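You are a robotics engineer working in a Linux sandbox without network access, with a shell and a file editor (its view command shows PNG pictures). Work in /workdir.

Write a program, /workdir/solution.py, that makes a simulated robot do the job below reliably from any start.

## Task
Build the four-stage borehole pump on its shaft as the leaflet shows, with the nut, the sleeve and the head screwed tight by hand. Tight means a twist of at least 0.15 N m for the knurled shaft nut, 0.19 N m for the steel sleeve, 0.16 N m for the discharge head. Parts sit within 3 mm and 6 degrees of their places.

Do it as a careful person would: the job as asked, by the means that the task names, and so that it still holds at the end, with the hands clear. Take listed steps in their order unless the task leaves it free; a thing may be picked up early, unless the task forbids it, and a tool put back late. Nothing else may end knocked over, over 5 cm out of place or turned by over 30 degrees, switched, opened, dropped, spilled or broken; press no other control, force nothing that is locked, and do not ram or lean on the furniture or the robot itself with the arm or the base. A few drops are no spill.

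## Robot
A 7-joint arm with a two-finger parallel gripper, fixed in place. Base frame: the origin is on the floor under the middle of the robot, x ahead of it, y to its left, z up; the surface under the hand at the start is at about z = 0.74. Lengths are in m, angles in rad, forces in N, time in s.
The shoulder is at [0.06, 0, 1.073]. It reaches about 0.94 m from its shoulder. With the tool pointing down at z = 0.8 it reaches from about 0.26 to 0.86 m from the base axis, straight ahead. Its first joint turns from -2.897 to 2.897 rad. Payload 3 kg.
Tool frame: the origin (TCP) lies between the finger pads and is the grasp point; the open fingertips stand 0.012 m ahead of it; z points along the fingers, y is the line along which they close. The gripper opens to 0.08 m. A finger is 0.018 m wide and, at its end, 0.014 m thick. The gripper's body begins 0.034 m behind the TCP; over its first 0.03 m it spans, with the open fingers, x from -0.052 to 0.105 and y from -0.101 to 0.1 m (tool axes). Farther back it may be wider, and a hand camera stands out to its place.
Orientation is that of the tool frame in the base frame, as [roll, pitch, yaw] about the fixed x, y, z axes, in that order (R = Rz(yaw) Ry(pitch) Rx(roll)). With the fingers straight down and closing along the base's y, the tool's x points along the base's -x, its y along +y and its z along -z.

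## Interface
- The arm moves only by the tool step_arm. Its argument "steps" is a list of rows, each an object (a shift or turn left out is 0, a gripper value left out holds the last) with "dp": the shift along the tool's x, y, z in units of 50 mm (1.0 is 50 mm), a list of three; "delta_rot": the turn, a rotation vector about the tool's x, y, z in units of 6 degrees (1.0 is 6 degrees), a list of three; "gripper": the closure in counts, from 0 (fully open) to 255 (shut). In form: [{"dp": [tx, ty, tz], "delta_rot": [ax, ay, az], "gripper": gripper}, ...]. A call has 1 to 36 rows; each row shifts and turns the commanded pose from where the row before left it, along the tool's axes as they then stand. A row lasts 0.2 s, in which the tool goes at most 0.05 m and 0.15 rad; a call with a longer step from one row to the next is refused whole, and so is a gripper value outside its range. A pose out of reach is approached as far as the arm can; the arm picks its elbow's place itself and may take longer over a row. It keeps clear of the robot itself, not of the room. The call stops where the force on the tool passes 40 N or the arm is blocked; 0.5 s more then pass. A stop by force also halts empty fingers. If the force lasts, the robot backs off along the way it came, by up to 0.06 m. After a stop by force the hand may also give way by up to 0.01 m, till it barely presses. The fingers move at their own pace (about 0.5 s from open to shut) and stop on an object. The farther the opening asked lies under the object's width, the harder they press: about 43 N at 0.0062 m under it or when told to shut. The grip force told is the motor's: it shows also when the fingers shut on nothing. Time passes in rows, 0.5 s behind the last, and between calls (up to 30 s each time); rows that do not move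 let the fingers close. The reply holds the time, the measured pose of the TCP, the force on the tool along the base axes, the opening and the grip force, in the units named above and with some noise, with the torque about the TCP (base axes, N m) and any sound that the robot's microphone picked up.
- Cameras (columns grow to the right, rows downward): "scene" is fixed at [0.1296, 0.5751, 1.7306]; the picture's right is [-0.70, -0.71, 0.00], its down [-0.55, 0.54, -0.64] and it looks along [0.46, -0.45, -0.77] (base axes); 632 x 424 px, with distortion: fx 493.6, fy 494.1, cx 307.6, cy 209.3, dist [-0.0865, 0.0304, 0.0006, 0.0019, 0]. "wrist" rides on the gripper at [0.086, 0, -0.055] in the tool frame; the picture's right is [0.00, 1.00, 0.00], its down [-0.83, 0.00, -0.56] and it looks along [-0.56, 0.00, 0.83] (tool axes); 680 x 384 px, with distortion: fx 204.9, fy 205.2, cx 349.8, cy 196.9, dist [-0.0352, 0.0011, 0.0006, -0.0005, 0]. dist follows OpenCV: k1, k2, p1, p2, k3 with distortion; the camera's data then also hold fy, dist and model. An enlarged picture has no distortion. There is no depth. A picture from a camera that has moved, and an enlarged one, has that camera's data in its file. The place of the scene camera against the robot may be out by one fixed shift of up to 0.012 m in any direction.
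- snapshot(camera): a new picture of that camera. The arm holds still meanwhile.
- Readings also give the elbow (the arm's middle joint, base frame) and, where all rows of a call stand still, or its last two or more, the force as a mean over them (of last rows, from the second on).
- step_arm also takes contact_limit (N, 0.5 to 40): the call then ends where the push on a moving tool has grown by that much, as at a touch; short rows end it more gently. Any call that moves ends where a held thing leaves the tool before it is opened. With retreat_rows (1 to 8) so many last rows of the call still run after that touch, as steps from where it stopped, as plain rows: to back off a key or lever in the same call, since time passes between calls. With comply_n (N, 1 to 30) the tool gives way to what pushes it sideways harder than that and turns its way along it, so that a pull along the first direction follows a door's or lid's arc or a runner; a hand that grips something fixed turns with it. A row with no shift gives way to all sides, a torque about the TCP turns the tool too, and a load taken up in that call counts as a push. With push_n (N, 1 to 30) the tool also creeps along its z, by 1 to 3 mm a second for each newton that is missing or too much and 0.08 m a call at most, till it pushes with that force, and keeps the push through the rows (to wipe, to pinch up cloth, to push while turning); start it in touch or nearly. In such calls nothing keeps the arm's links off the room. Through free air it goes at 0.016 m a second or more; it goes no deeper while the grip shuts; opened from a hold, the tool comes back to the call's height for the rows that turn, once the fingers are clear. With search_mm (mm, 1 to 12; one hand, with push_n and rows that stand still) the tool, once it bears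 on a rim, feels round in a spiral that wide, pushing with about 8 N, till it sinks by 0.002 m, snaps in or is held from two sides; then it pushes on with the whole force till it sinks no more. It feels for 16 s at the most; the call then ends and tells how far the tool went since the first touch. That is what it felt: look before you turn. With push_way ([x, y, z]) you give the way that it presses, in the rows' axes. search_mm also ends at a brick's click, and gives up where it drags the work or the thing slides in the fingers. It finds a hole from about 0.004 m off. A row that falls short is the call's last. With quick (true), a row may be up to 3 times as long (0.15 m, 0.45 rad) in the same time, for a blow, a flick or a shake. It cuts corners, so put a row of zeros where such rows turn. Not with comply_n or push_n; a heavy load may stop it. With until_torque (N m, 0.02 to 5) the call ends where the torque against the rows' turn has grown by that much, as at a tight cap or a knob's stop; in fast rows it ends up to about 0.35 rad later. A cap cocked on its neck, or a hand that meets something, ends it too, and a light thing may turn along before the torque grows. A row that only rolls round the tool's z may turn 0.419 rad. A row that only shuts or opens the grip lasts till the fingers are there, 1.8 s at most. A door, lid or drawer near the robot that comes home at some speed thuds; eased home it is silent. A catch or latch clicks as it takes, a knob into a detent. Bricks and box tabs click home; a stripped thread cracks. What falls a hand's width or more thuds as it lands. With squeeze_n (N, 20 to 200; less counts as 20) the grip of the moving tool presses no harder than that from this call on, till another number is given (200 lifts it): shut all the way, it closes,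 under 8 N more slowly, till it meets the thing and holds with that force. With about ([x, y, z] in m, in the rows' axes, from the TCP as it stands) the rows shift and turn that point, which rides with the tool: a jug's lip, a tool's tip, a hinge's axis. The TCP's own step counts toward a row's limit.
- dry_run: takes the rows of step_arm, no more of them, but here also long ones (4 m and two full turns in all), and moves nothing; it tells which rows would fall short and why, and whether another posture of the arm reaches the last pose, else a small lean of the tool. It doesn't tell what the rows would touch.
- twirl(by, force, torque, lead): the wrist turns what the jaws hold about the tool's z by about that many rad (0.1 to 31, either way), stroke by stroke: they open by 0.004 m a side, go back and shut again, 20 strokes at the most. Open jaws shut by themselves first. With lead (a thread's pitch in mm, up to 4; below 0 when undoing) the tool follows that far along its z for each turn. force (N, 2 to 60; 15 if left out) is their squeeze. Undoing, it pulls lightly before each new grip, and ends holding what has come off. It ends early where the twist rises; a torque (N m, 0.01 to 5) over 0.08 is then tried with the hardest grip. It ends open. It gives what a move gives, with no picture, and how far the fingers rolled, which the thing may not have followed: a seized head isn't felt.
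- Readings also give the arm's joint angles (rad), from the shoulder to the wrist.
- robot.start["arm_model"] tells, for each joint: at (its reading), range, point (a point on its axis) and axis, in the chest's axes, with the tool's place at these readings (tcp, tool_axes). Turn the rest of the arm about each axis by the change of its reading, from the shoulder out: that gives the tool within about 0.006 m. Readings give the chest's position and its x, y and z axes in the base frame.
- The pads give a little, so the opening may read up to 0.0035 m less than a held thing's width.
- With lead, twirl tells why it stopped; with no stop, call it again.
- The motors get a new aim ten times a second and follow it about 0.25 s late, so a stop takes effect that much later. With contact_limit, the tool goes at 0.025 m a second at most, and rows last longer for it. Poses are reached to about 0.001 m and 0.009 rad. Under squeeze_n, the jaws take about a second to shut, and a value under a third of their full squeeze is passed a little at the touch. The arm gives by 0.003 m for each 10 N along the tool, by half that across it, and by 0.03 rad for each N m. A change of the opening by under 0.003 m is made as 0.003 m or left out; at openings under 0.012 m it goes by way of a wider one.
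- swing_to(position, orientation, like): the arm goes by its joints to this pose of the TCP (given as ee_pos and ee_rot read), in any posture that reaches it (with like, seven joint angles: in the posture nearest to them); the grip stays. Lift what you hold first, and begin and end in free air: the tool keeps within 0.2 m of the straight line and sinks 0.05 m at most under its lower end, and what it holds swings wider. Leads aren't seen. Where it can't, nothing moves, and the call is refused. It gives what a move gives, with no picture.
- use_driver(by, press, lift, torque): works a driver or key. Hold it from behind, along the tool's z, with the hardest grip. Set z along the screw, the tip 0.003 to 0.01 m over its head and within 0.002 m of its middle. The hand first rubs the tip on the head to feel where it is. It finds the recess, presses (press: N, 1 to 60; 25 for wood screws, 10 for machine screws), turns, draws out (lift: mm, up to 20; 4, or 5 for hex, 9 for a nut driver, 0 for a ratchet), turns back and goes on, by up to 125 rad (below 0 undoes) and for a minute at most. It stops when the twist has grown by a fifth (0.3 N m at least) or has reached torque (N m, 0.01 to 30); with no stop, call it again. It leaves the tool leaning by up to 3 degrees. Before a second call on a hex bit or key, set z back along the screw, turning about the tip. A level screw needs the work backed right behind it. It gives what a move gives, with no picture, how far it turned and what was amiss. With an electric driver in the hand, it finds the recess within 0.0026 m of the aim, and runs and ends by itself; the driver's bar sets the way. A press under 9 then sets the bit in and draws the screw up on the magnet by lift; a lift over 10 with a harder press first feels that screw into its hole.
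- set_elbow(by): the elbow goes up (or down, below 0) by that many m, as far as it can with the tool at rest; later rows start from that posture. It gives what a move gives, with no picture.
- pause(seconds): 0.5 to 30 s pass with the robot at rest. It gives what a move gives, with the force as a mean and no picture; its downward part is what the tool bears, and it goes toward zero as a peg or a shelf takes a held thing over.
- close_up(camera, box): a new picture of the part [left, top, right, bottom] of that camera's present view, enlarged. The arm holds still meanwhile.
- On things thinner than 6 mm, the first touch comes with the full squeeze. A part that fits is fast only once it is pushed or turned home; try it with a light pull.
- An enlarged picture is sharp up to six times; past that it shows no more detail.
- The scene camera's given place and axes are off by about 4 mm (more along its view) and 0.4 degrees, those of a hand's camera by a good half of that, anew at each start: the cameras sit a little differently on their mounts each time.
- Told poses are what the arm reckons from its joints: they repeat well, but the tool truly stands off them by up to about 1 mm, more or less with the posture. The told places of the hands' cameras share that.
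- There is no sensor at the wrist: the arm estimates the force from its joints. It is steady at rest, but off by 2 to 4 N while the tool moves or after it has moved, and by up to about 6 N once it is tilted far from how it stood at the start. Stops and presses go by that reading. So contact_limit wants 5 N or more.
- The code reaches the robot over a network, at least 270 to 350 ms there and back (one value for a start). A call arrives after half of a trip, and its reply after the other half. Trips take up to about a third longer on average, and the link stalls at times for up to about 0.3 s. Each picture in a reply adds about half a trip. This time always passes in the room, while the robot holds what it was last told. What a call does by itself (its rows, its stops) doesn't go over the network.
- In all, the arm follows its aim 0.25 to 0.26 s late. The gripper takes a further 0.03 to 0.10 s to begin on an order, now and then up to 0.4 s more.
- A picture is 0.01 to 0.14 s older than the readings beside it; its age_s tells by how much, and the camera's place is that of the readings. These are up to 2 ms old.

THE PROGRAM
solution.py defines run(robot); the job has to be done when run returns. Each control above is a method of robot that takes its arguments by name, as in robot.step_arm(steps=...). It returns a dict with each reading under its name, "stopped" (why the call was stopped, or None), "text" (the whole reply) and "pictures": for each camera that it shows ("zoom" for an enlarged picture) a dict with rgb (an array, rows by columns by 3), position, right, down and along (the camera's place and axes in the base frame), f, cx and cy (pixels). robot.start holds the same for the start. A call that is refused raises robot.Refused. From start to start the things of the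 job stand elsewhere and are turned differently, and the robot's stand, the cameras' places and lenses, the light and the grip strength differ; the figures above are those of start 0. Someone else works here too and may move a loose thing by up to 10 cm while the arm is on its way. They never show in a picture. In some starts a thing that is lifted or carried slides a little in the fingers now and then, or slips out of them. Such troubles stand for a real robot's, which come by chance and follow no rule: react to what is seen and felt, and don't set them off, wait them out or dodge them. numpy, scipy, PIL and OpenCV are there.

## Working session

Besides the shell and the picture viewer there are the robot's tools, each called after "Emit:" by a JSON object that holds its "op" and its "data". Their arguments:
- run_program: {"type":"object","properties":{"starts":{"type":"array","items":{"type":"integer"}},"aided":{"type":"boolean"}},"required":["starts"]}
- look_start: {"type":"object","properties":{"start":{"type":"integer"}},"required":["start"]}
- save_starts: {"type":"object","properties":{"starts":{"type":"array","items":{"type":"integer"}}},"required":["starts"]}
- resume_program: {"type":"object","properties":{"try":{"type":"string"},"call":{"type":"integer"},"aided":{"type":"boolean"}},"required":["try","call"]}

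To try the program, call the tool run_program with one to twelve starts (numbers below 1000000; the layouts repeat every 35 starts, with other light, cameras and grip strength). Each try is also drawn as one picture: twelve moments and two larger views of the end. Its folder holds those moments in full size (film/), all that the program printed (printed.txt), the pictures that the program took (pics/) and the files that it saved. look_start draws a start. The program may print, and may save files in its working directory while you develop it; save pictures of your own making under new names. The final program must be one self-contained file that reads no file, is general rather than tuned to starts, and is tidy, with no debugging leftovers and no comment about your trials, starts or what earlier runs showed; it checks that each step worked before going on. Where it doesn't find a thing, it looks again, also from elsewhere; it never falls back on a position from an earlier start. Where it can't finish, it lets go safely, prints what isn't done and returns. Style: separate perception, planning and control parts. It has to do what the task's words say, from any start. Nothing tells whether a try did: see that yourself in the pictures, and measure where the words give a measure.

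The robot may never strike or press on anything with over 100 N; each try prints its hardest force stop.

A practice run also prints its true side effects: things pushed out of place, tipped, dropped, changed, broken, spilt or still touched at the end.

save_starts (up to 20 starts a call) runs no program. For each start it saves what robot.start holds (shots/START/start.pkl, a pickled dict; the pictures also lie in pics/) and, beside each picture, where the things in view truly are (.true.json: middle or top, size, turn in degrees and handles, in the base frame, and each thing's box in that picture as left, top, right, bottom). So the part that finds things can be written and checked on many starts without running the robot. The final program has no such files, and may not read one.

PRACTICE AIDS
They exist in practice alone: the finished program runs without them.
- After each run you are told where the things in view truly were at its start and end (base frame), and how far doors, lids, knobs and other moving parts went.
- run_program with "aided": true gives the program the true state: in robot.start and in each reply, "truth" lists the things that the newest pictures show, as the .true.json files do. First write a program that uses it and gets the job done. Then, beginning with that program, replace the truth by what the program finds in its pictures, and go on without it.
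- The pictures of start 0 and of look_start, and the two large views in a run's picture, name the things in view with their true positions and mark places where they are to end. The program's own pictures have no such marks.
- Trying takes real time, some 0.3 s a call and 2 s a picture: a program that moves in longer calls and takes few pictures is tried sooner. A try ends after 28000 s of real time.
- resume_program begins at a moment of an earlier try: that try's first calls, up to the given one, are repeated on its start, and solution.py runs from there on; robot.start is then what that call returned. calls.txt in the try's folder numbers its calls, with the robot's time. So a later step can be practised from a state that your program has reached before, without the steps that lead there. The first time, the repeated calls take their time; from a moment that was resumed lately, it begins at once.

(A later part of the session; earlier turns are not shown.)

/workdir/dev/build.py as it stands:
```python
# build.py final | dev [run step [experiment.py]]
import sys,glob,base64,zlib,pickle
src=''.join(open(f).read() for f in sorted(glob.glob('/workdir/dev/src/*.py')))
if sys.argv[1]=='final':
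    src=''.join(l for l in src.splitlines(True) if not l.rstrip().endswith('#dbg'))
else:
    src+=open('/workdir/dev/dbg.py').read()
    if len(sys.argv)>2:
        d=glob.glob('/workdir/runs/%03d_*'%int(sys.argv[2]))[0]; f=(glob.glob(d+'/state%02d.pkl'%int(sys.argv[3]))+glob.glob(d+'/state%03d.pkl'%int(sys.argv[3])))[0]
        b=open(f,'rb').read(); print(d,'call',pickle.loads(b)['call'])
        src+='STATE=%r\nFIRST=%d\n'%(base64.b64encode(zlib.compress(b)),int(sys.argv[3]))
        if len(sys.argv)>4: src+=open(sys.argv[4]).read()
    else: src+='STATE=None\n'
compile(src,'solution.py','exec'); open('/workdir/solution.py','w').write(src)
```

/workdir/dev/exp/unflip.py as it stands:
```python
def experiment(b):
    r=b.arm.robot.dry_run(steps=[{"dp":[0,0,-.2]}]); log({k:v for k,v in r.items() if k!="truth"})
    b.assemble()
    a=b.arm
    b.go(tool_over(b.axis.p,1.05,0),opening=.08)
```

```bash
cd /workdir && cat dev/src/60_plan.py dev/src/70_arm.py
```

```text
# ======================================================================================
# Planning: reach, clearance, grasps, free places
# ======================================================================================

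DOWN = np.diag([-1.0, 1.0, -1.0])
ROLL_RANGE = (-1.75, 3.3)
WRIST_REACH = 0.714
TRAVEL_Z = 1.0


def tool_pose(bearing, radius, z, tilt_x=0.0, tilt_y=0.0, roll=0.0):
    """A tool pose in the arm's own terms: its place about the shoulder's vertical, its tilt
    about the outward and the sideways axis, and its roll (0: camera towards the robot)."""
    return Pose(np.array([*(SHOULDER + radius * level(bearing))[:2], z]),
                rot_z(bearing) @ rot([tilt_x, tilt_y, 0]) @ rot_z(roll) @ DOWN)


def arm_terms(pose):
    """The inverse of tool_pose."""
    bearing = heading(pose.p - SHOULDER)
    R = rot_z(-bearing) @ pose.R @ DOWN
    tilt = unit(np.cross(UP, R[:, 2])) * lean_of(R)
    middle = np.mean(ROLL_RANGE)
    roll = middle + wrap(heading((rot(-tilt) @ R)[:, 0]) - middle)
    return np.array([bearing, gap(pose.p, SHOULDER), pose.p[2], tilt[0], tilt[1], roll])


def tool_over(point, z, roll=0.0):
    """The tool pointing down over a point, or as near to that as the arm reaches."""
    return tool_pose(heading(point - SHOULDER), np.clip(gap(point, SHOULDER), 0.32, 0.75), z, roll=roll)


def within_reach(pose):
    _, radius, _, _, _, roll = arm_terms(pose)
    flange = pose.p - 0.2072 * pose.R[:, 2] - SHOULDER
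    along = flange @ pose.R[:, 2]
    stretch = np.hypot(along, np.linalg.norm(flange - along * pose.R[:, 2]) - 0.088)
    return (stretch < WRIST_REACH and min(radius, gap(flange, np.zeros(2))) > 0.25
            and ROLL_RANGE[0] < roll < ROLL_RANGE[1])


def box_points(low, high):
    """Points on the faces of a box, about a centimetre apart."""
    axes = [np.linspace(a, b, int((b - a) / 0.012) + 2) for a, b in zip(low, high)]
    grid = np.stack(np.meshgrid(*axes), axis=-1).reshape(-1, 3)
    return grid[(np.isclose(grid, low) | np.isclose(grid, high)).any(axis=1)]


PALM_POINTS = np.vstack([
    box_points([-0.027, -0.102, -0.055], [0.027, 0.102, -0.034]),
    box_points([-0.032, -0.102, -0.105], [0.032, 0.102, -0.06])[::2],
    box_points([0.07, -0.018, -0.085], [0.107, 0.018, -0.046]),
    box_points([0.035, -0.006, -0.11], [0.07, 0.006, -0.075]),
    box_points([-0.053, -0.03, -0.085], [-0.03, 0.03, -0.046])])
WRIST_POINTS = np.vstack([prism(Pose(-z * UP), 0.068, 0, sides=12) for z in (0.13, 0.17, 0.21, 0.25, 0.29)])
BODY_POINTS = np.vstack([PALM_POINTS, WRIST_POINTS])


def finger_points(opening):
    section = [(0, 0.012), (0.007, 0.012), (0.014, 0.012), (0.015, 0.003), (0.017, -0.006),
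               (0.023, -0.014), (0.028, -0.023), (0, 0), (0, -0.01)]
    return np.array([[x, side * (opening / 2 + y), z]
                     for y, z in section for x in (-0.009, 0, 0.009) for side in (-1, 1)])


def distance_to_cylinder(points, pose, radius, height):
    x, y, z = ((points - pose.p) @ pose.R).T
    out, beyond = np.hypot(x, y) - radius, np.maximum(z - height, -z)
    return (np.hypot(np.maximum(out, 0), np.maximum(beyond, 0)) + np.minimum(np.maximum(out, beyond), 0)).min()


def distance_to_thing(points, thing):
    return distance_to_cylinder(points, thing.pose, thing.kind.shape.radius, thing.kind.shape.height)


def clearance(bench, points, but=None):
    """The least distance from these points to the stand, the leaflet and the loose parts."""
    x, y, z = bench.stand.inverse().apply(points).T
    distances = [np.max([np.abs(x) - 0.055, np.abs(y) - 0.055, z - 0.011], axis=0).min(),
                 distance_to_cylinder(points, bench.stand, 0.036, 0.017),
                 distance_to_cylinder(points, bench.stand, 0.029, bench.stack_top - TABLE_Z),
                 distance_to_cylinder(points, bench.stand, 0.011, SHAFT_TOP - TABLE_Z)]
    if bench.leaflet:
        x, y, z = bench.leaflet.inverse().apply(points).T
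        face = (z * LEAFLET_DEPTH - x * LEAFLET_HEIGHT) / np.hypot(LEAFLET_DEPTH, LEAFLET_HEIGHT)
        distances.append(np.max([face, np.abs(y) - LEAFLET_HALF_WIDTH, z - LEAFLET_HEIGHT], axis=0).min() - 0.008)
    middle = points.mean(axis=0)
    return min(distances + [distance_to_thing(points, t) for t in bench.things
                            if t is not but and gap(t.centre, middle) < 0.35])


def too_low_by(tool):
    """How far the tool has to rise for fingertips, palm and wrist to keep clear of the bench."""
    lowest = min((points @ tool.R[2]).min() - margin for points, margin in (
        (finger_points(0), 0.002), (PALM_POINTS, 0.005), (WRIST_POINTS, 0.028)))
    return max(TABLE_Z - tool.p[2] - lowest, 0.0)


def hand_room(bench, tool, opening, thing):
    """The room that the hand has at this pose, about a thing; 0 where it would touch."""
    body, fingers = tool.apply(BODY_POINTS), tool.apply(finger_points(opening))
    near_thing = min(distance_to_cylinder(body, thing.pose @ Pose(z0 * MM * UP), max(r0, r1) * MM, (z1 - z0) * MM)
                     for z0, z1, r0, r1, _ in thing.kind.shape.bodies)
    if too_low_by(tool) > 1e-6 or near_thing < 0.0025:
        return 0.0
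    return clearance(bench, np.vstack([body, fingers]), but=thing)


def backed_off(tool):
    """Where the tool comes from on its way to a grasp, and goes to after it."""
    return tool.shifted(0.03 * UP - 0.025 * tool.R[:, 2])


def travel_height(bench, start, goal, load):
    """The height at which the hand and its load clear the pump between two sets of arm terms."""
    points = np.vstack([BODY_POINTS, finger_points(0.08)] + ([load.outline()] if load else []))
    hanging = max(-(points @ tool_pose(*terms).R[2]).min() for terms in np.linspace(start, goal, 7))
    return max(TRAVEL_Z, max(bench.stack_top, SHAFT_TOP) + hanging + 0.025)


def awkwardness(tool, roll):
    """How much the wrist has to do for a pose: rolling, and tilting, above all inwards."""
    _, _, _, tilt_x, tilt_y, needed = arm_terms(tool)
    return (0.1 * abs(needed - roll) + 0.4 * max(abs(needed - 0.6) - 1.8, 0)
            + 0.5 * np.hypot(tilt_x, tilt_y) + 0.6 * max(tilt_y, 0))


def ways_to_rest(load, either_end):
    """How a held thing can be put on the bench, the best way first: the cost, which grows with
    the lean that it will be left at, and the tool's pose for a place at the origin."""
    kind, axis, ways = load.kind, load.pose.R[:, 2], []
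    for rest in kind.rests:
        left_at = min(rest, 180 - rest) if either_end else rest
        most = kind.rights_itself if left_at == 0 else 10
        for slack, side in itertools.product(range(-most, most + 1, 5), (1, -1)):
            pitch = wrap(side * (rest + slack) * DEG - np.arctan2(-axis[0], -axis[2]))
            if abs(pitch) > 100 * DEG or not 0 <= rest + slack <= 180:
                continue
            R = DOWN @ rot([0, pitch, 0])
            part = load.moved(Pose(np.zeros(3), R))
            tool = Pose(-part.centre, R).at_height(TABLE_Z + kind.shape.depth_below(part.pose.R) - part.pose.p[2])
            fall = too_low_by(tool)
            if fall < min(0.012, 0.0005 * (kind.rights_itself + 2)):
                cost = 0.06 * left_at + 1.2 * abs(slack) / max(most, 5) + 0.5 * abs(pitch) + 100 * fall
                ways.append((cost, tool.shifted(fall * UP)))
    return sorted(ways, key=lambda way: way[0])


@dataclass
class Grasp:
    """A way to take a thing. Unless it is `straight`, it serves to turn or move the thing."""
    tool: Pose
    width: float
    opening: float
    straight: bool
    cost: float


def straight_grasps(thing):
    """Tool poses that take an upright thing along its axis; a hexagon by its flats."""
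    turns = np.arange(0, 360, 60 if thing.kind.hexagon else 15)
    return [thing.pose @ Pose(thing.kind.grip_height * UP, rot_z(turn * DEG) @ DOWN) for turn in turns]


def slanted_grasps(thing, either_end):
    """Tool poses that take a thing across its axis, each with the cost of what it leads to."""
    kind, axis = thing.kind, thing.pose.R[:, 2]
    frame = Pose(thing.pose.p, rot_z(heading(axis)) @ rot([0, lean_of(thing.pose.R), 0]))
    on_end = abs(axis[2]) > 0.95
    heights = [kind.grip_height] if thing.upright else np.array(kind.waists) * MM
    for height, pitch, spin in itertools.product(heights, range(-180, 180, 5), [0] if on_end else [0, -20, 20, -40, 40]):
        lever = 15 * abs(height - kind.shape.height / 2) * (kind is SLEEVE)
        for half_turn in (0,) if on_end else (0, 180):
            tool = frame @ Pose(height * UP, rot_z((spin + half_turn) * DEG) @ DOWN @ rot([0, pitch * DEG, 0]))
            lift = too_low_by(tool)
            off_pad = np.abs(lift * tool.R[2, ::2]) > ([0.003, 0.004] if thing.upright else [0.007, 0.0095])
            if tool.R[2, 2] > 0.01 or off_pad.any():
                continue
            tool = tool.shifted(lift * UP)
            for outcome, _ in ways_to_rest(thing.moved(tool.inverse()), either_end)[:1]:
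                for turn in range(0, 360, 15) if on_end else (0,):
                    about_axis = Pose(frame.p, rot_z(turn * DEG)) @ Pose(-frame.p)
                    yield about_axis @ tool, 2 + outcome + lever + 60 * lift + 1.5 * abs(tool.R[2, 1])


def plan_grasps(bench, thing, roll, either_end):
    """Yields the grasps that lie within reach with the hand clear, the best first."""
    kind = thing.kind
    width = kind.width if thing.upright else 2 * kind.shape.radius

    def with_room(choices, straight):
        found = []
        for tool, cost in sorted(((t, c + awkwardness(t, roll)) for t, c in choices), key=lambda c: c[1]):
            if len(found) == 12:
                break
            if not (within_reach(tool) and within_reach(tool.at_height(TRAVEL_Z))):
                continue
            for margin in (0.018, 0.010):
                room = min(hand_room(bench, pose, width + margin, thing) for pose in (tool, backed_off(tool)))
                if room > 0.003:
                    cramped = 120 * max(0.016 - room, 0) + 40 * (0.018 - margin)
                    found.append(Grasp(tool, width, width + margin, straight, cost + cramped))
                    break
        return sorted(found, key=lambda grasp: grasp.cost)

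    if thing.upright:
        yield from with_room([(tool, 0) for tool in straight_grasps(thing)], True)
    yield from with_room(slanted_grasps(thing, either_end), False)


def free_places(bench, near):
    """Bare places on the bench, the roomiest and handiest first."""
    away = heading(bench.stand.p - SHOULDER)
    places = np.array([tool_pose(away + a, r, TABLE_Z).p
                       for r in np.arange(0.42, 0.73, 0.025) for a in np.arange(-60, 61, 3) * DEG])
    rated = []
    for place, inside in zip(places, bench.edge_distance(places)):
        room = min(clearance(bench, place + np.outer([0.02, 0.1], UP)), inside - 0.03,
                   gap(place, bench.stand.p) - 0.1)
        if room > 0.04:
            far = max(gap(place, SHOULDER) - 0.56, 0)
            rated.append((gap(place, near) + 6 * max(0.13 - room, 0) + 3 * far, place))
    return [place for _, place in sorted(rated, key=lambda r: r[0])]


def plan_set_down(bench, load, either_end, near, roll):
    """Yields tool poses that put a held thing on a free place, as upright as it can be left."""
    places = free_places(bench, near)[:60]
    for _, resting in ways_to_rest(load, either_end)[:4]:
        for place in places:
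            tools = [Pose(place * [1, 1, 0], rot_z(heading(place - SHOULDER) + turn)) @ resting
                     for turn in np.arange(0, 360, 30) * DEG]
            outward = level(heading(place - SHOULDER))
            for tool in sorted(tools, key=lambda t: awkwardness(t, roll) + abs(t.R @ load.pose.R[:, 2] @ outward)):
                thing = load.moved(tool)
                if (within_reach(tool) and within_reach(tool.at_height(TRAVEL_Z))
                        and clearance(bench, thing.outline()) > 0.025
                        and min(clearance(bench, pose.apply(BODY_POINTS)) for pose in (tool, backed_off(tool))) > 0.02
                        and bench.edge_distance(tool.apply(-0.25 * UP[None]))[0] > 0):
                    yield tool


def plan_mounting(axis, load, roll):
    """The pose of the part on the pump's axis for which the tool needs to roll least."""
    step = 60 if load.kind is IMPELLER else 10
    poses = turned(axis, np.arange(0, 360, step) * DEG)
    wanted = np.clip(roll, -0.9, 2.4)
    return min(poses, key=lambda pose: abs(arm_terms(pose @ load.pose.inverse())[5] - wanted))


# ======================================================================================
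# Control
# ======================================================================================

ROW_SHIFT, ROW_TURN = 0.042, 0.135
ROWS_PER_CALL = 36


def path_between(start, goal, pace):
    """Poses, one a row, that ease the tool from one set of arm terms to another."""
    probes = [tool_pose(*terms) for terms in np.linspace(start, goal, 9)]
    steps = [a.inverse() @ b for a, b in zip(probes, probes[1:])]
    length = 8 / pace * max(max(np.linalg.norm(s.p) / ROW_SHIFT, np.linalg.norm(rotvec(s.R)) / ROW_TURN)
                            for s in steps)
    count = 1 if length < 0.25 else int(length) + 3
    speeds = np.minimum(np.minimum(np.arange(count) + 1, count - np.arange(count)), 3)
    return [tool_pose(*(start + (goal - start) * share)) for share in np.cumsum(speeds) / speeds.sum()]


def rows_through(poses):
    steps = [a.inverse() @ b for a, b in zip(poses, poses[1:])]
    return [{"dp": (s.p / 0.05).tolist(), "delta_rot": (rotvec(s.R) / (6 * DEG)).tolist()} for s in steps]


def gripper_counts(opening):
    return int(round(np.clip(255 * (1 - opening / 0.08), 0, 255)))


class Arm:
    """Moves the tool, works the fingers and takes pictures with the wrist camera.
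    `load` is the thing in the fingers, with its pose in the tool's frame."""

    def __init__(self, robot):
        self.robot = robot
        self.mount = np.zeros(6)
        self.load = None
        self._read(robot.start)
        self._lens = View(robot.snapshot(camera="wrist")["pictures"]["wrist"])
        self._lens_pose = self.pose

    def _read(self, reply):
        self.pose = Pose(np.array(reply["ee_pos"]), Rotation.from_euler("xyz", reply["ee_rot"]).as_matrix())
        self.opening, self.stopped = reply["opening"], reply["stopped"]
        self.joints = np.array(reply["joint angles"])
        self.terms = arm_terms(self.pose)
        self.terms[5] = wrap(self.terms[5] + self.joints[6]) - self.joints[6]
        self.reply = reply; self.force = np.array(reply["force"])  #dbg
        if self.stopped or reply.get("heard"): log("   !", (self.stopped or "")[:70], reply.get("heard"), self.pose.p, self.force, self.opening)  #dbg
        if self.load and (self.opening < 0.004 or "left the tool" in (self.stopped or "")):
            raise Trouble(f"the {self.load.kind.name} slipped in the fingers")

    @property
    def roll(self):
        return self.terms[5]

    def _follow(self, goal, pace=1.0, opening=None, **options):
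        rows = rows_through([self.pose] + path_between(self.terms, arm_terms(goal), pace))
        if opening is not None:
            rows[-min(len(rows), 6)]["gripper"] = gripper_counts(opening)
        for first in range(0, len(rows), ROWS_PER_CALL):
            self._read(self.robot.step_arm(steps=rows[first:first + ROWS_PER_CALL], **options))
            if self.stopped:
                break

    def is_at(self, goal, tolerance=0.006):
        miss = self.pose.inverse() @ goal
        return np.linalg.norm(miss.p) < tolerance and np.linalg.norm(rotvec(miss.R)) < 10 * tolerance

    def move(self, goal, pace=1.0, opening=None):
        """Goes to a pose through free air."""
        self._follow(goal, pace, opening)
        if not self.stopped and not self.is_at(goal):
            self._follow(goal, pace)
        if self.stopped or not self.is_at(goal):
            log("   short", self.terms, arm_terms(goal), self.reply["joint angles"])  #dbg
            raise Trouble("the arm did not get where it was sent")

    def route(self, goal, height):
        """The poses that lead up to a height, across and down to a goal."""
        if gap(goal.p, self.pose.p) < 0.015 and np.abs(arm_terms(goal) - self.terms)[3:].max() < 0.2:
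            return [goal]
        return [pose.at_height(height) for pose in (self.pose, goal) if pose.p[2] < height - 0.005] + [goal]

    def reaches(self, goals):
        """Whether the joints allow a way through these poses."""
        terms = [self.terms] + [arm_terms(goal) for goal in goals]
        poses = [tool_pose(*t) for a, b in zip(terms, terms[1:]) for t in np.linspace(a, b, 9)[1:]]
        reply = self.robot.dry_run(steps=rows_through([self.pose] + poses))
        if "would fall short" in reply: log("   dry", terms[-1], reply["text"][:200])  #dbg
        return "would fall short" not in reply

    def straighten(self):
        """Brings the elbow back where it has wandered to the side; tells whether it had."""
        wandered = abs(self.joints[2]) > 0.7
        if wandered:
            bearing, radius, z, _, _, roll = self.terms
            self.move(tool_pose(bearing, np.clip(radius, 0.45, 0.68), max(z, 1.08), roll=np.clip(roll, -1.2, 2.4)))
            self._read(self.robot.swing_to(
                position=self.pose.p.tolist(), orientation=Rotation.from_matrix(self.pose.R).as_euler("xyz").tolist(),
                like=[bearing, 0.1, 0, 2.0, 0, 1.0, -self.roll]))
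            log("   swung", self.joints)  #dbg
        return wandered

    def settle(self, goal, tolerance=0.0004):
        """Goes to a pose and corrects the small miss that friction in the joints leaves."""
        for _ in range(5):
            self._follow(goal, pace=0.5)
            if self.stopped or (gap(self.pose.p, goal.p) < tolerance and self.is_at(goal, 0.0012)):
                break
        log("   settle", (self.pose.p - goal.p) / MM, rotvec(self.pose.R @ goal.R.T) / DEG)  #dbg

    def feel(self, goal, limit=10):
        """Goes slowly towards a pose and stops at a touch; tells whether it got there."""
        self._follow(goal, pace=0.4, contact_limit=limit)
        log("   feel", (self.pose.p - goal.p) / MM, self.force)  #dbg
        return self.is_at(goal, 0.0025)

    def grip(self, thing, width):
        """Shuts the fingers on a thing; tells whether they hold something of this width."""
        self.load = None
        self._read(self.robot.step_arm(steps=[{"gripper": 255}], squeeze_n=thing.kind.squeeze))
        log("   grip", self.opening, self.reply["finger_force"])  #dbg
        if -0.005 < self.opening - width < 0.003:
            self.load = thing.moved(self.pose.inverse())
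        return self.load is not None

    def still_holds(self):
        """Lets the fingers come to rest, and forgets the load if they are empty."""
        load, self.load = self.load, None
        if load:
            self._read(self.robot.step_arm(steps=[{"gripper": 255}]))
            self.load = load if self.opening > 0.004 else None
        return self.load is not None

    def release(self, margin=0.016):
        self.load = None
        self._read(self.robot.step_arm(steps=[{"gripper": gripper_counts(self.opening + margin)}]))

    def twirl(self, **options):
        """Turns what is between the fingers; tells whether the twist rose to the torque asked."""
        self._read(self.robot.twirl(**options))
        log("   twirl", self.pose.p, self.opening, self.reply.get("fingers rolled"), self.reply.get("strokes"))  #dbg
        return "torque" in (self.stopped or "")

    def snapshot(self):
        picture = self.robot.snapshot(camera="wrist")["pictures"]["wrist"]
        return View(picture, self.mount, hand_screen(self.pose, self.opening))

    def close_up(self, point, radius):
        """An enlarged picture of what lies within `radius` of a point."""
        ball = point + radius * np.vstack([np.eye(3), -np.eye(3)])
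        pixels = self._lens.project((self._lens_pose @ self.pose.inverse()).apply(ball))
        size = self._lens.size
        extent = size * np.clip((np.ptp(pixels, axis=0) / size).max(), 1 / 6, 1)
        corner = np.clip(pixels.mean(axis=0) - extent / 2, 0, size - extent)
        box = [int(v) for v in (*corner, *(corner + extent))]
        picture = self.robot.close_up(camera="wrist", box=box)["pictures"]["zoom"]
        return View(picture, self.mount, hand_screen(self.pose, self.opening))
```

```bash
cd /workdir && cat dev/src/80_job.py
```

```text
# ======================================================================================
# The job
# ======================================================================================

@dataclass(frozen=True)
class Step:
    """One step of the leaflet. Heights are those of the part's foot over the bench, in mm:
    where it belongs, where it meets what guides it, and from where on it may be let go.
    A screwed part has a `thread` of that length and is tightened with `torque`. A `loose`
    part only stands on the one below, and can be pushed aside or off."""
    kind: Kind
    home: float
    gate: float
    caught: float
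    thread: float = 0.0
    pitch: float = 0.0
    torque: float = 0.0
    loose: bool = False

    def over_home(self, pose):
        return (pose.p[2] - over_bench(self.home)) / MM

    def is_placed(self, pose, axis):
        """Whether the part is home, or on its thread."""
        return (self.over_home(pose) < self.thread + 2.2 and lean_of(pose.R) < 4 * DEG
                and gap(pose.p, axis.p) < 0.0016)


STAGES = [step for foot in (53, 75, 97, 119)
          for step in (Step(IMPELLER, foot + 1, 154, 147), Step(BOWL, foot, max(foot + 24, 120), foot + 100))]
BUSH_STEP = Step(BUSH, 142, 154, 148)
NUT_STEP = Step(NUT, 153.3, 166, 162, thread=5.7, pitch=1.0, torque=0.28)
SEAT_STEP = Step(SEAT, 140.7, 146, 144, loose=True)
VALVE_STEP = Step(VALVE, 173, 180, 176, loose=True)
SLEEVE_STEP = Step(SLEEVE, 45, 180, 53, thread=4.5, pitch=1.5, torque=0.4)
HEAD_STEP = Step(HEAD, 178.8, 188, 185.5, thread=4.5, pitch=1.5, torque=0.35)
STEPS = STAGES + [BUSH_STEP, NUT_STEP, SEAT_STEP, VALVE_STEP, SLEEVE_STEP, HEAD_STEP]

PALM_CLEAR_Z = SHAFT_TOP - 0.029
LOOK_ALIKES = (HEAD, VALVE, NUT)
TRIES_PER_STEP = 8


def over_bench(millimetres):
    return TABLE_Z + millimetres * MM


class Builder:
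    def __init__(self, robot):
        self.robot = robot
        self.arm = Arm(robot)
        self.bench = None
        self.axis = None
        self.surveys = 0
        self.sleeve_top = None
        self.done = 0

    # ---- getting about ----

    def route(self, goal, height=None):
        arm = self.arm
        return arm.route(goal, height or travel_height(self.bench, arm.terms, arm_terms(goal), arm.load))

    def go(self, goal, height=None, opening=None):
        """Goes to a pose over the top of all that stands on the bench."""
        for pose in self.route(goal, height):
            rising = pose is not goal and gap(pose.p, self.arm.pose.p) < 0.003
            self.arm.move(pose, opening=None if rising else opening)

    def look_from(self, viewpoint):
        """Takes the empty, open hand to a pose high over the bench."""
        self.go(viewpoint, opening=0.08)
        if self.arm.straighten():
            self.go(viewpoint)

    def first_in_reach(self, tools):
        """The index of the first of these poses that the arm can be brought to; None if none."""
        for index, tool in enumerate(itertools.islice(tools, 30)):
            if self.arm.reaches(self.route(backed_off(tool)) + [tool]):
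                return index
        return None

    # ---- getting to know the bench ----

    def find_pump(self):
        """Finds the stand, measures its shaft and calibrates the wrist camera on it."""
        scene = View(self.robot.snapshot(camera="scene")["pictures"]["scene"])
        for rough in self.stand_guesses(scene):
            self.go(tool_over(rough - 0.06 * unit(rough - SHOULDER), 1.08), 1.08, opening=0.08)
            wide = self.arm.snapshot()
            rough = find_stand(Patch(wide, rough, 0.3))
            if rough is None:
                continue
            stand, quality = locate_stand(self.arm.close_up(rough + 0.03 * UP, 0.1), rough)
            log("stand", stand.p, heading(stand.R[:, 0]), quality)  #dbg
            if quality > 0.5 and self.measure_shaft(stand):
                self.bench.leaflet = find_leaflet([scene, wide], self.bench.stand)
                log("leaflet", self.bench.leaflet and self.bench.leaflet.p)  #dbg
                return
        raise Trouble("the pump stand was not found")

    def stand_guesses(self, scene):
        """Where to look for the stand: where the scene camera sees it, then all along the bench."""
        sight = scene.pose.R[:, 2]
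        middle = scene.pose.p + sight * (TABLE_Z - scene.pose.p[2]) / sight[2]
        seen = find_stand(Patch(scene, middle, 0.45))
        if seen is not None:
            yield seen
        for turn in (0, 0.4, -0.4, 0.8, -0.8):
            yield tool_pose(heading(middle - SHOULDER) + turn, 0.58, TABLE_Z).p

    def measure_shaft(self, stand):
        views = []
        for roll in (-1.57, 0, 1.57, 3.14):
            self.go(tool_over(stand.p, SHAFT_TOP + 0.045, roll), SHAFT_TOP + 0.045)
            views += [self.arm.close_up(stand.p + 0.03 * UP, 0.075),
                      self.arm.close_up(stand.at_height(SHAFT_TOP - 0.012).p, 0.018)]
        stand, mount, quality = calibrate(views, stand)
        log("calib", stand.p, heading(stand.R[:, 0]), mount, quality)  #dbg
        if quality < GOOD_FIT:
            return False
        self.arm.mount = mount
        self.axis = standing_at(stand.p, shaft_yaw(views, stand))
        log("hex", heading(self.axis.R[:, 0]) / DEG)  #dbg
        self.bench = Bench(stand, None)
        return True

    def survey(self, enough=lambda: False):
        """Looks over the bench from several places, other ones each time."""
        away = heading(self.bench.stand.p - SHOULDER)
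        shift = (0, 0.17, -0.17)[self.surveys % 3]
        self.surveys += 1
        for turn, radius in ((0, 0.68), (0.42, 0.68), (0.5, 0.42), (0, 0.38), (-0.5, 0.42), (-0.42, 0.68)):
            self.look_from(tool_pose(away + turn + shift, radius, 1.06))
            self.bench.update(self.arm.snapshot())
            if enough():
                break
        log("survey", [(t.kind.name.split()[-1], *t.centre[:2].round(3).tolist()) for t in self.bench.things])  #dbg

    # ---- finding a part ----

    def candidates(self, kind):
        things = [t for t in self.bench.things if t.kind is kind and gap(t.centre, SHOULDER) < 0.95]
        return sorted(things, key=lambda t: gap(t.centre, self.bench.stand.p))

    def sight(self, kind, first=None):
        """Finds a part of this kind and measures its pose from above."""
        for _ in range(5):
            if not self.candidates(kind):
                self.survey(enough=lambda: self.candidates(kind))
            things = self.candidates(kind)
            if not things and kind in LOOK_ALIKES:
                things = [t for other in LOOK_ALIKES for t in self.candidates(other)]
            if not things:
                continue
            thing = first if first in things else next(
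                (t for t in things if next(plan_grasps(self.bench, t, self.arm.roll, True), None)), things[0])
            thing = self.examine(thing)
            if thing and thing.kind is kind:
                return thing
        raise Trouble(f"no {kind.name} was found")

    def examine(self, thing):
        """Looks closely at a thing and records what is really there."""
        far = gap(thing.centre, SHOULDER) > 0.74
        roll = np.clip(self.arm.roll, -0.6, 0.6) if far else np.clip(self.arm.roll, -1.2, 2.4)
        self.look_from(tool_over(thing.centre, TRAVEL_Z, roll))
        found = self.identify(thing)
        if found is None:
            self.bench.forget(thing)
            self.bench.update(self.arm.snapshot())
            nearby = [t for t in self.candidates(thing.kind) if gap(t.centre, thing.centre) < 0.015]
            found = self.identify(nearby[0]) if nearby else None
            for unconfirmed in nearby:
                self.bench.forget(unconfirmed)
        if found:
            found = self.right_way_round(found)
            self.bench.forget(thing)
            self.bench.note(found)
        return found

    def identify(self, thing):
        shape = thing.kind.shape
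        view = self.arm.close_up(thing.centre, max(shape.radius, shape.height / 2) + 0.022)
        others = [k for k in LOOK_ALIKES if k is not thing.kind] if thing.kind in LOOK_ALIKES else []
        for kind in [thing.kind] + others:
            pose, quality = locate_near(view, Thing(kind, thing.pose), 0.022)
            log("  look", kind.name, pose.p, (pose.p - thing.pose.p)[:2] / MM, round(lean_of(pose.R) / DEG), round(quality, 2))  #dbg
            if quality > GOOD_FIT:
                return Thing(kind, pose)
        return None

    def either_end(self, kind):
        return kind.even and (kind is not SLEEVE or self.sleeve_top is None)

    def right_way_round(self, thing):
        """Gives a part whose ends look alike the ends that it is known to have, else the handy ones."""
        axis = thing.pose.R[:, 2]
        if thing.kind is SLEEVE and self.sleeve_top is not None and abs(axis @ self.sleeve_top) < 0.5:
            self.sleeve_top = None
        top = UP if self.either_end(thing.kind) else self.sleeve_top
        return thing.turned_over() if thing.kind.even and axis @ top < 0 else thing

    def note_sleeve_top(self, load):
        """Remembers where the sleeve's top end points as it leaves the fingers."""
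        if load.kind is SLEEVE and self.sleeve_top is not None:
            self.sleeve_top = (self.arm.pose @ load.pose).R[:, 2]

    # ---- handling a part ----

    def pick(self, thing):
        """Takes a thing from the bench; tells whether it is held upright and straight."""
        kind, shape = thing.kind, thing.kind.shape
        grasps, trial = itertools.tee(plan_grasps(self.bench, thing, self.arm.roll, self.either_end(kind)))
        index = self.first_in_reach(grasp.tool for grasp in trial)
        if index is None:
            raise Trouble(f"there is no way to grasp the {kind.name}")
        grasp = next(itertools.islice(grasps, index, None))
        log("  grasp", arm_terms(grasp.tool), grasp.straight, round(grasp.opening, 3), round(grasp.cost, 1))  #dbg
        self.go(backed_off(grasp.tool), opening=grasp.opening)
        view = self.arm.close_up(thing.centre, max(shape.radius, shape.height / 2) + 0.012)
        pose, quality = locate_near(view, thing, 0.006)
        log("  hover", (pose.p - thing.pose.p)[:2] / MM, round(quality, 2))  #dbg
        if quality < GOOD_FIT:
            raise Trouble(f"the {kind.name} is no longer where it was")
        tool = pose @ thing.pose.inverse() @ grasp.tool
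        thing.pose = pose
        if not self.arm.feel(tool, limit=8):
            raise Trouble(f"the hand touched something on its way to the {kind.name}")
        if not self.arm.grip(thing, grasp.width):
            self.arm.release()
            raise Trouble(f"the fingers missed the {kind.name}")
        self.bench.forget(thing)
        return grasp.straight

    def measure_load(self):
        """Measures how the held part really sits between the fingers; tells whether that worked."""
        arm, shape = self.arm, self.arm.load.kind.shape
        thing = arm.load.moved(arm.pose)
        view = arm.close_up(thing.centre, max(shape.radius, shape.height / 2) + 0.016)
        pose, quality = locate_in_hand(view, arm.pose, thing)
        found = arm.pose.inverse() @ pose
        log("  in hand", (found.p - arm.load.pose.p) / MM, rotvec(found.R @ arm.load.pose.R.T) / DEG, round(quality, 2))  #dbg
        if quality > 0.45:
            arm.load = Thing(thing.kind, found)
        return quality > 0.45

    def set_down(self):
        """Puts the held part on a free place, as nearly upright as it can, and lets go of it."""
        arm, kind = self.arm, self.arm.load.kind
        for _ in range(2):
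            tools, trial = itertools.tee(
                plan_set_down(self.bench, arm.load, self.either_end(kind), arm.load.moved(arm.pose).centre, arm.roll))
            index = self.first_in_reach(trial)
            if index is None:
                raise Trouble(f"there is no place to put the {kind.name} down")
            tool = next(itertools.islice(tools, index, None))
            log("  set down", arm_terms(tool), round(lean_of((tool @ arm.load.pose).R) / DEG))  #dbg
            self.go(tool.shifted(0.025 * UP))
            before = arm.load
            self.measure_load()
            if np.abs(arm.load.outline() - before.outline()).max() < 0.003:
                break
        arm.feel(tool.shifted(-0.001 * UP), limit=8)
        thing = arm.load.moved(arm.pose)
        self.note_sleeve_top(arm.load)
        arm.release()
        arm.move(backed_off(arm.pose), pace=0.4)
        lean = kind.comes_to_rest(lean_of(thing.pose.R))
        thing.pose = resting_at(kind.shape, thing.centre, heading(thing.pose.R[:, 2]), lean)
        self.bench.note(thing)
        return thing

    def fetch(self, kind):
        """Gets a part of this kind into the hand, upright and straight."""
        thing = None
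        for _ in range(6):
            if self.pick(self.sight(kind, first=thing)):
                return
            thing = self.set_down()
        raise Trouble(f"the {kind.name} could not be stood upright")

    # ---- working on the pump ----

    def mount(self, step):
        """Guides the held part onto the pump and lets go of it."""
        arm, kind = self.arm, step.kind
        above = max(self.bench.stack_top, SHAFT_TOP) + 0.012
        axis = plan_mounting(self.axis.at_height(above), arm.load, arm.roll)
        for _ in range(4):
            self.go(axis @ arm.load.pose.inverse())
            if not self.measure_load() or lean_of(DOWN @ arm.load.pose.R) > 8 * DEG:
                raise Trouble(f"the {kind.name} sits askew in the fingers")
            tool = axis @ arm.load.pose.inverse()
            drop = tool.p[2] - above
            arm.settle(tool.shifted(-0.008 * UP))
            gate = tool.at_height(over_bench(step.gate + 1.5) + drop)
            if arm.feel(gate):
                arm.settle(gate)
                arm.feel(tool.at_height(max(over_bench(step.home - 0.5) + drop, PALM_CLEAR_Z)), limit=12)
            log("  foot at", (arm.pose.p[2] - drop - TABLE_Z) / MM)  #dbg
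            if arm.pose.p[2] - drop < over_bench(step.caught):
                return arm.release()
            arm.feel(tool, limit=15)
        raise Trouble(f"the {kind.name} does not go onto the pump")

    def look_on_pump(self, step, highest):
        """The pose of the step's part on the pump, its foot at most so high; None if not there."""
        shape, home, highest = step.kind.shape, over_bench(step.home), over_bench(highest)
        height = max(highest + shape.height, SHAFT_TOP, self.bench.stack_top) + 0.04
        near = gap(self.arm.pose.p, self.axis.p) < 0.02
        self.go(tool_over(self.axis.p, height, self.arm.roll), height if near else max(height, TRAVEL_Z))
        view = self.arm.close_up(self.axis.at_height((home + highest) / 2 + 0.7 * shape.height).p,
                                 shape.radius + 0.02 + 0.3 * (highest - home))
        pose, quality = locate_on_pump(view, step.kind, self.axis, 0.005 * step.loose, home - 0.003, highest)
        log("  on pump", (pose.p - self.axis.at_height(home).p) / MM, lean_of(pose.R) / DEG, round(quality, 2))  #dbg
        return pose if quality > GOOD_FIT else None

    def inspect(self, step, anywhere=False):
        """Looks for the step's part about its place, and higher up where it may have stuck."""
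        heights = [step.home + step.thread + 6, max(step.gate, 166) + 2]
        for highest in heights[::-1] if anywhere else heights:
            pose = self.look_on_pump(step, highest)
            if pose is not None:
                return pose
        return None

    def take_position(self, kind, pose):
        """Brings the open fingers round a part on the pump, in line with the shaft."""
        tool = tool_over(self.axis.p, pose.p[2] + kind.grip_height, np.clip(self.arm.roll, -1.2, 2.4))
        if tool.p[2] < PALM_CLEAR_Z:
            raise Trouble(f"the {kind.name} is stuck where the fingers cannot reach it")
        self.go(tool.shifted(0.025 * UP), tool.p[2] + 0.025, opening=kind.width + 0.016)
        self.arm.feel(tool, limit=8)
        self.arm.settle(tool, tolerance=0.0006)

    def screw_tight(self, step, pose):
        """Turns a part that is on its thread till it is seen to be home and felt to be tight."""
        for _ in range(6):
            self.take_position(step.kind, pose)
            force = 15 if step.over_home(pose) > 1 else 40
            tight = self.arm.twirl(by=31, force=force, torque=step.torque, lead=step.pitch)
            pose = self.inspect(step)
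            if pose is None:
                break
            if tight and step.over_home(pose) < 1:
                return
        raise Trouble(f"the {step.kind.name} did not come tight")

    def unscrew(self, step, pose):
        """Turns a part off its thread."""
        self.take_position(step.kind, pose)
        for _ in range(4):
            self.arm.twirl(by=-31, force=25, torque=3 * step.torque, lead=-step.pitch)
            if self.arm.opening < step.kind.width + 0.002:
                return
        raise Trouble(f"the {step.kind.name} does not come off")

    def lift_off(self, kind, pose):
        """Shuts the fingers on a part on the pump and draws it up and clear."""
        arm = self.arm
        if not arm.grip(Thing(kind, pose), kind.width):
            raise Trouble(f"the fingers missed the {kind.name} on the pump")
        rise = max(self.bench.stack_top, SHAFT_TOP) + 0.012 - pose.p[2]
        if not arm.feel(arm.pose.shifted(rise * UP), limit=15):
            arm.release()
            raise Trouble(f"the {kind.name} does not come off the pump")

    def turn_sleeve_over(self, head):
        """Takes the head and the sleeve off again, so that the sleeve's other end can go up."""
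        self.take_position(HEAD, head)
        self.lift_off(HEAD, head)
        self.set_down()
        sleeve = self.inspect(SLEEVE_STEP)
        if sleeve is None:
            raise Trouble("the sleeve is not to be seen on the pump")
        self.unscrew(SLEEVE_STEP, sleeve)
        self.sleeve_top = -UP
        self.go_back_to(SEAT_STEP)
        self.lift_off(SLEEVE, sleeve.at_height(self.arm.pose.p[2] - SLEEVE.grip_height))
        self.arm.load = self.arm.load.turned_over()
        self.set_down()

    def go_back_to(self, step):
        self.done = min(self.done, STEPS.index(step))

    def complete(self, step, look_first):
        """Does one step of the leaflet, or what is left of it, and checks it."""
        pose = self.inspect(step, anywhere=True) if look_first else None
        if pose is None or not step.is_placed(pose, self.axis):
            if pose is None:
                self.fetch(step.kind)
            else:
                self.take_position(step.kind, pose)
                self.lift_off(step.kind, pose)
            self.mount(step)
            pose = self.inspect(step)
            if pose is None or not step.is_placed(pose, self.axis):
                raise Trouble(f"the {step.kind.name} is not in its place")
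            if step is HEAD_STEP and step.over_home(pose) < step.thread / 2:
                return self.turn_sleeve_over(pose)
        if step.thread:
            self.screw_tight(step, pose)
        self.bench.stack_top = max(self.bench.stack_top, over_bench(step.home) + step.kind.shape.height)
        self.done += 1

    def empty_hand(self):
        """After a trouble: puts down what the fingers still hold."""
        load = self.arm.load
        if self.arm.still_holds():
            self.set_down()
        elif load:
            self.note_sleeve_top(load)

    def assemble(self):
        troubles, reached, unsure = 0, self.done, False
        while self.done < len(STEPS):
            checkpoint(self, self.done)  #dbg
            try:
                self.empty_hand()
                self.complete(STEPS[self.done], unsure)
                unsure = self.done < reached and STEPS[self.done] is not SLEEVE_STEP
            except Trouble as trouble:
                print(f"Step {self.done + 1}: {trouble}.")
                troubles, unsure = troubles + 1, True
                if troubles == TRIES_PER_STEP:
                    raise
            if self.done > reached:
                troubles, reached = 0, self.done

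    def build(self):
        self.find_pump()
        self.survey()
        self.assemble()
        self.arm.move(self.arm.pose.at_height(1.08))


def run(robot):
    Builder(robot).build()
```

```bash
cd /workdir && python3 dev/build.py dev 14 13 dev/exp/unflip.py
```

```text
/workdir/runs/014_start0 call 407
```

Emit:
{"op": "resume_program", "data": {"try": "014_start0", "call": 407}}

```text
start 0: the program ran to its end; ended at 4298 s after 370 calls; force stops 0; side effects: none; picture: runs/019_start0/film.png
truly, at the start (base frame, m): stage impeller middle [0.402, 0.199, 0.751], turned 1.0 degrees; diffuser bowl middle [0.645, -0.311, 0.751], turned 102.0 degrees; stage impeller middle [0.703, 0.239, 0.751], turned -90.0 degrees; diffuser bowl middle [0.811, -0.159, 0.751], turned -10.0 degrees; stage impeller middle [0.553, -0.101, 0.751], turned -120.0 degrees; diffuser bowl middle [0.815, -0.275, 0.751], turned 4.0 degrees; stage impeller middle [0.788, 0.467, 0.751], turned 145.0 degrees; diffuser bowl middle [0.685, -0.169, 0.751], turned 63.0 degrees; shaft bush middle [0.543, 0.178, 0.746], turned 46.0 degrees; valve seat middle [0.501, 0.114, 0.758], turned 88.0 degrees; check valve middle [0.774, 0.327, 0.752], turned 113.0 degrees; knurled shaft nut middle [0.735, 0.165, 0.746], turned -165.0 degrees; steel sleeve middle [0.54, -0.221, 0.768], turned 14.0 degrees; discharge head middle [0.733, -0.046, 0.759], turned 142.0 degrees
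truly, at the end (base frame, m): valve seat middle [0.655, 0.1, 0.899], turned -124.0 degrees; check valve middle [0.655, 0.1, 0.925], turned -100.0 degrees; steel sleeve middle [0.655, 0.1, 0.856], turned 91.0 degrees; discharge head middle [0.655, 0.099, 0.938], turned 141.0 degrees; leaflet middle [0.99, 0.138, 0.873], turned -85.0 degrees
py", line 1742, in experiment
    b.assemble()
    ~~~~~~~~~~^^
  File "solution.py", line 1672, in assemble
    self.complete(STEPS[self.done], unsure)
    ~~~~~~~~~~~~~^^^^^^^^^^^^^^^^^^^^^^^^^^
  File "solution.py", line 1654, in complete
    self.screw_tight(step, pose)
    ~~~~~~~~~~~~~~~~^^^^^^^^^^^^
  File "solution.py", line 1599, in screw_tight
    raise Trouble(f"the {step.kind.name} did not come tight")
<run_path>.Trouble: the discharge head did not come tight

END [777, 4297.5, 61]
```

```bash
cd /workdir && grep -v "settle\|   feel" runs/019_start0/printed.txt | cut -c1-190 | head -120
```

```text
[409 0 p1] {'stopped': None, 'text': 'every row is in reach', 'every row is in reach': '', 'pictures': {}}
[409 0 p1] STEP 13 discharge head [0.377, 0.274, -0.222, 1.984, 0.073, 0.887, 0.733]
[412 950 p2]   look discharge head [ 0.7319 -0.0454  0.74  ] [ 3.8  -0.21] 0 0.97
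[413 950 p2]   grasp [-0.0674  0.6734  0.776   0.     -0.     -1.1279] True 0.061 0.0
[416 956 p3]   hover [-0.1031 -0.1021] 0.98
[418 962 p3]    grip 0.0421 26.3
[422 968 p4]   in hand [0.1621 0.3124 0.5052] [-0.0149  0.0387 -0.169 ] 0.92
[428 977 p4]   foot at 179.19
[431 980 p5]   on pump [ 0.4074 -0.1665  0.1168] 0.1424884839756784 0.96
[435 988 p5]    grip 0.0421 25.8
[437 990 p5]   set down [-0.1983  0.4692  0.7758 -0.0082 -0.0047 -1.0486] 0
[441 997 p6]   in hand [-0.1878 -1.1807  0.0878] [ 0.0113 -0.1075  0.0197] 0.94
[448 1010 p7]   on pump [ 0.184   0.0597 -0.503 ] 0.1275114641575612 0.83
[452 1081 p7]    twirl [0.6542 0.0994 0.9248] 0.071 -17.453 6
[453 1143 p7]    twirl [0.6535 0.1008 0.9267] 0.0707 -12.566 5
[454 1206 p7]    twirl [0.6528 0.1013 0.9291] 0.0705 -12.566 5
[455 1268 p7]    twirl [0.6523 0.1015 0.9316] 0.0702 -12.566 5
Step 14: the steel sleeve does not come off.
[455 1268 p7] STEP 13 discharge head [-0.442, 0.398, 0.648, 2.014, -0.346, 0.819, -3.611]
[457 1270 p8]   on pump [-0.46  0.18 -3.06] 0.5843280658868029 0.0
[459 1272 p9]   on pump [-0.5  -0.13  2.23] 0.7579714839150181 0.38
[461 1276 p10]   look discharge head [ 0.5205 -0.0941  0.74  ] [ 0.176  -0.1183] 0 0.99
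[462 1276 p10]   grasp [-0.2   0.47  0.78 -0.    0.    2.1 ] True 0.061 0.0
[465 1282 p11]   hover [ 0.2191 -0.2095] 1.0
[467 1288 p11]    grip 0.0421 25.6
[471 1295 p12]   in hand [-0.277   0.5153  0.269 ] [-0.0395 -0.0703  0.0414] 0.96
[480 1307 p12]    ! stopped in row 3: the force on the tool changed by as much as was aske None [0.6547 0.0992 0.9606] [ 0.  -1.4 -1.2] 0.0421
[480 1307 p12]   foot at 183.23
[483 1310 p13]   on pump [-0.12  0.41  4.66] 0.24775956287328316 0.98
[489 1386 p13]    twirl [0.6549 0.0981 0.9564] 0.0643 19.548 7
[491 1388 p14]   on pump [ 0.25 -0.43  2.68] 0.19348393453185975 0.99
[495 1459 p14]    twirl [0.6551 0.0993 0.9542] 0.0653 16.232 6
[497 1461 p15]   on pump [ 0.44 -0.31  1.52] 0.10492148832516096 0.96
[504 1535 p15]    twirl [0.654  0.0991 0.9536] 0.0645 16.232 6
[506 1537 p16]   on pump [-0.28   -0.2471  0.1915] 0.08469328223163101 0.95
[510 1604 p16]    twirl [0.6543 0.0981 0.9553] 0.0651 16.232 6
[512 1606 p17]   on pump [-0.288  -0.379   0.2091] 0.23004480997097085 0.99
[516 1674 p17]    twirl [0.6544 0.0981 0.955 ] 0.0651 16.232 6
[518 1675 p18]   on pump [ 0.2057 -0.2876  0.214 ] 0.04878421041409206 0.96
[522 1744 p18]    twirl [0.6544 0.0988 0.9541] 0.0643 16.232 6
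[524 1745 p19]   on pump [ 0.0104 -0.3722  0.3744] 0.0915742169810627 0.98
Step 14: the discharge head did not come tight.
[524 1745 p19] STEP 13 discharge head [0.307, 0.223, -0.148, 1.948, 0.037, 0.972, 1.709]
[526 1747 p20]   on pump [ 0.1057 -0.341   0.1614] 0.033227961162936595 0.98
[530 1816 p20]    twirl [0.6538 0.099  0.9548] 0.0651 16.232 6
[532 1817 p21]   on pump [-0.3879 -0.107  -0.2242] 0.12312438353000017 0.99
[536 1886 p21]    twirl [0.6539 0.0988 0.954 ] 0.0651 16.232 6
[538 1887 p22]   on pump [-0.1764 -0.2844  0.0969] 0.11146653399614986 0.97
[542 1956 p22]    twirl [0.6546 0.0995 0.9528] 0.0643 16.232 6
[544 1957 p23]   on pump [ 0.3934 -0.041  -0.0691] 0.19378071834254412 0.97
[548 2025 p23]    twirl [0.6545 0.0984 0.9539] 0.0651 16.232 6
[550 2026 p24]   on pump [ 0.1377 -0.2536 -0.074 ] 0.20420286167052515 0.99
[554 2094 p24]    twirl [0.6543 0.0993 0.9539] 0.0651 16.232 6
[556 2096 p25]   on pump [-0.0442 -0.5259  0.196 ] 0.10489258433547215 0.95
[564 2168 p25]    twirl [0.6542 0.0987 0.9528] 0.0643 16.232 6
[566 2170 p26]   on pump [ 0.3798 -0.4344  0.1256] 0.1735578786866035 0.98
Step 14: the discharge head did not come tight.
[566 2170 p26] STEP 13 discharge head [0.309, 0.222, -0.148, 1.951, 0.037, 0.967, 1.693]
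[568 2172 p27]   on pump [ 0.1803 -0.3668  0.0214] 0.12954596496022572 0.98
[572 2240 p27]    twirl [0.6543 0.0981 0.954 ] 0.0651 16.232 6
[574 2241 p28]   on pump [-0.2185 -0.367  -0.1097] 0.24378875416511783 0.99
[581 2313 p28]    twirl [0.6534 0.0993 0.9551] 0.0651 16.232 6
[583 2314 p29]   on pump [-0.4291 -0.2069  0.2161] 0.09509280822652984 0.96
[587 2382 p29]    twirl [0.6547 0.0981 0.9545] 0.0643 16.232 6
[589 2384 p30]   on pump [ 0.0511 -0.3     0.1865] 0.12508079345752282 0.97
[593 2451 p30]    twirl [0.6547 0.0984 0.9552] 0.0651 16.232 6
[595 2453 p31]   on pump [ 0.2929 -0.2934 -0.2375] 0.18883690619255963 0.99
[599 2520 p31]    twirl [0.6535 0.0988 0.9532] 0.0656 16.232 6
[601 2522 p32]   on pump [-0.6028  0.0294  0.0128] 0.09733738136979447 0.97
[606 2591 p32]    twirl [0.6543 0.0993 0.9531] 0.0643 16.232 6
[608 2593 p33]   on pump [ 0.0688 -0.3927  0.2112] 0.09055815824956782 0.98
Step 14: the discharge head did not come tight.
[608 2593 p33] STEP 13 discharge head [0.304, 0.223, -0.147, 1.95, 0.044, 0.969, 1.693]
[610 2595 p34]   on pump [ 0.1255 -0.4319  0.153 ] 0.10346115116343718 0.98
[614 2664 p34]    twirl [0.6541 0.0981 0.9551] 0.0645 16.232 6
[616 2666 p35]   on pump [-0.078  -0.326   0.0352] 0.18726055034778294 0.99
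[620 2734 p35]    twirl [0.6543 0.0988 0.9539] 0.0648 16.232 6
[622 2736 p36]   on pump [-0.009  -0.4343  0.1807] 0.07299366246171927 0.96
[626 2803 p36]    twirl [0.6546 0.0989 0.9553] 0.064 16.232 6
[628 2805 p37]   on pump [ 0.4775 -0.2829  0.085 ] 0.24375713345692562 0.99
[632 2873 p37]    twirl [0.6539 0.0983 0.9533] 0.0651 16.232 6
[634 2875 p38]   on pump [-0.2165 -0.3113  0.1902] 0.07250510701412408 0.96
[639 2945 p38]    twirl [0.6542 0.0988 0.9532] 0.0643 16.232 6
[641 2946 p39]   on pump [-0.0213 -0.368   0.1382] 0.08069972143887741 0.99
[645 3015 p39]    twirl [0.654  0.0983 0.9553] 0.0651 16.232 6
[647 3016 p40]   on pump [-0.0125 -0.4367  0.065 ] 0.19676867917108273 0.98
Step 14: the discharge head did not come tight.
[647 3016 p40] STEP 13 discharge head [0.305, 0.229, -0.147, 1.943, 0.038, 0.977, 1.698]
[649 3018 p41]   on pump [ 0.2115 -0.3739  0.1216] 0.22531098253601428 0.99
[653 3086 p41]    twirl [0.6546 0.0983 0.955 ] 0.0651 16.232 6
[655 3088 p42]   on pump [ 0.3097 -0.2144  0.1278] 0.13068597027053724 0.94
[662 3159 p42]    twirl [0.6543 0.0989 0.9531] 0.0643 16.232 6
[664 3161 p43]   on pump [-0.1104 -0.301   0.1558] 0.09715867997242421 0.97
[668 3229 p43]    twirl [0.6539 0.099  0.9538] 0.0651 16.232 6
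[670 3231 p44]   on pump [-0.4246 -0.1507 -0.0195] 0.19730151461781986 0.99
[674 3298 p44]    twirl [0.6539 0.0985 0.953 ] 0.0651 16.232 6
[676 3300 p45]   on pump [-0.2069 -0.3956  0.0844] 0.1165757746708189 0.96
[680 3368 p45]    twirl [0.6542 0.0989 0.9556] 0.0643 16.232 6
[682 3369 p46]   on pump [-0.3759 -0.1722  0.0431] 0.10350092609778626 0.97
[687 3438 p46]    twirl [0.6543 0.098  0.9542] 0.0651 16.232 6
[689 3440 p47]   on pump [-0.1935 -0.2455 -0.1273] 0.16927901514927055 0.99
Step 14: the discharge head did not come tight.
[689 3440 p47] STEP 13 discharge head [0.309, 0.22, -0.148, 1.953, 0.038, 0.962, 1.709]
[691 3442 p48]   on pump [ 0.0075 -0.4737 -0.0105] 0.221447499251576 0.99
[697 3512 p48]    twirl [0.6547 0.0982 0.9548] 0.0651 16.232 6
[699 3513 p49]   on pump [-0.1035 -0.4127  0.1042] 0.022368468103346053 0.95
[703 3582 p49]    twirl [0.6544 0.0985 0.9541] 0.0643 16.232 6
[705 3583 p50]   on pump [-0.0314 -0.2813  0.059 ] 0.07906141530966634 0.98
[709 3652 p50]    twirl [0.6543 0.0987 0.9542] 0.0651 16.232 6
[711 3654 p51]   on pump [-0.2543 -0.4936  0.0192] 0.2579086235407073 0.99
[715 3722 p51]    twirl [0.6539 0.1002 0.9529] 0.0648 16.232 6
[717 3723 p52]   on pump [-0.7175  0.2557 -0.2572] 0.14749588056461416 0.93
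[725 3796 p52]    twirl [0.6544 0.0989 0.9531] 0.0643 16.232 6
[727 3798 p53]   on pump [-0.0588 -0.4556 -0.0173] 0.19343035940417386 0.99
[733 3869 p53]    twirl [0.6538 0.0986 0.954 ] 0.0651 16.232 6
[735 3871 p54]   on pump [-0.4115 -0.2356  0.0388] 0.13547686181457833 0.96
Step 14: the discharge head did not come tight.
[735 3871 p54] STEP 13 discharge head [0.304, 0.225, -0.147, 1.948, 0.045, 0.972, 1.689]
[737 3873 p55]   on pump [-0.3846 -0.1973  0.0147] 0.12304495923013972 0.96
[742 3942 p55]    twirl [0.6546 0.0991 0.9546] 0.0645 16.232 6
```

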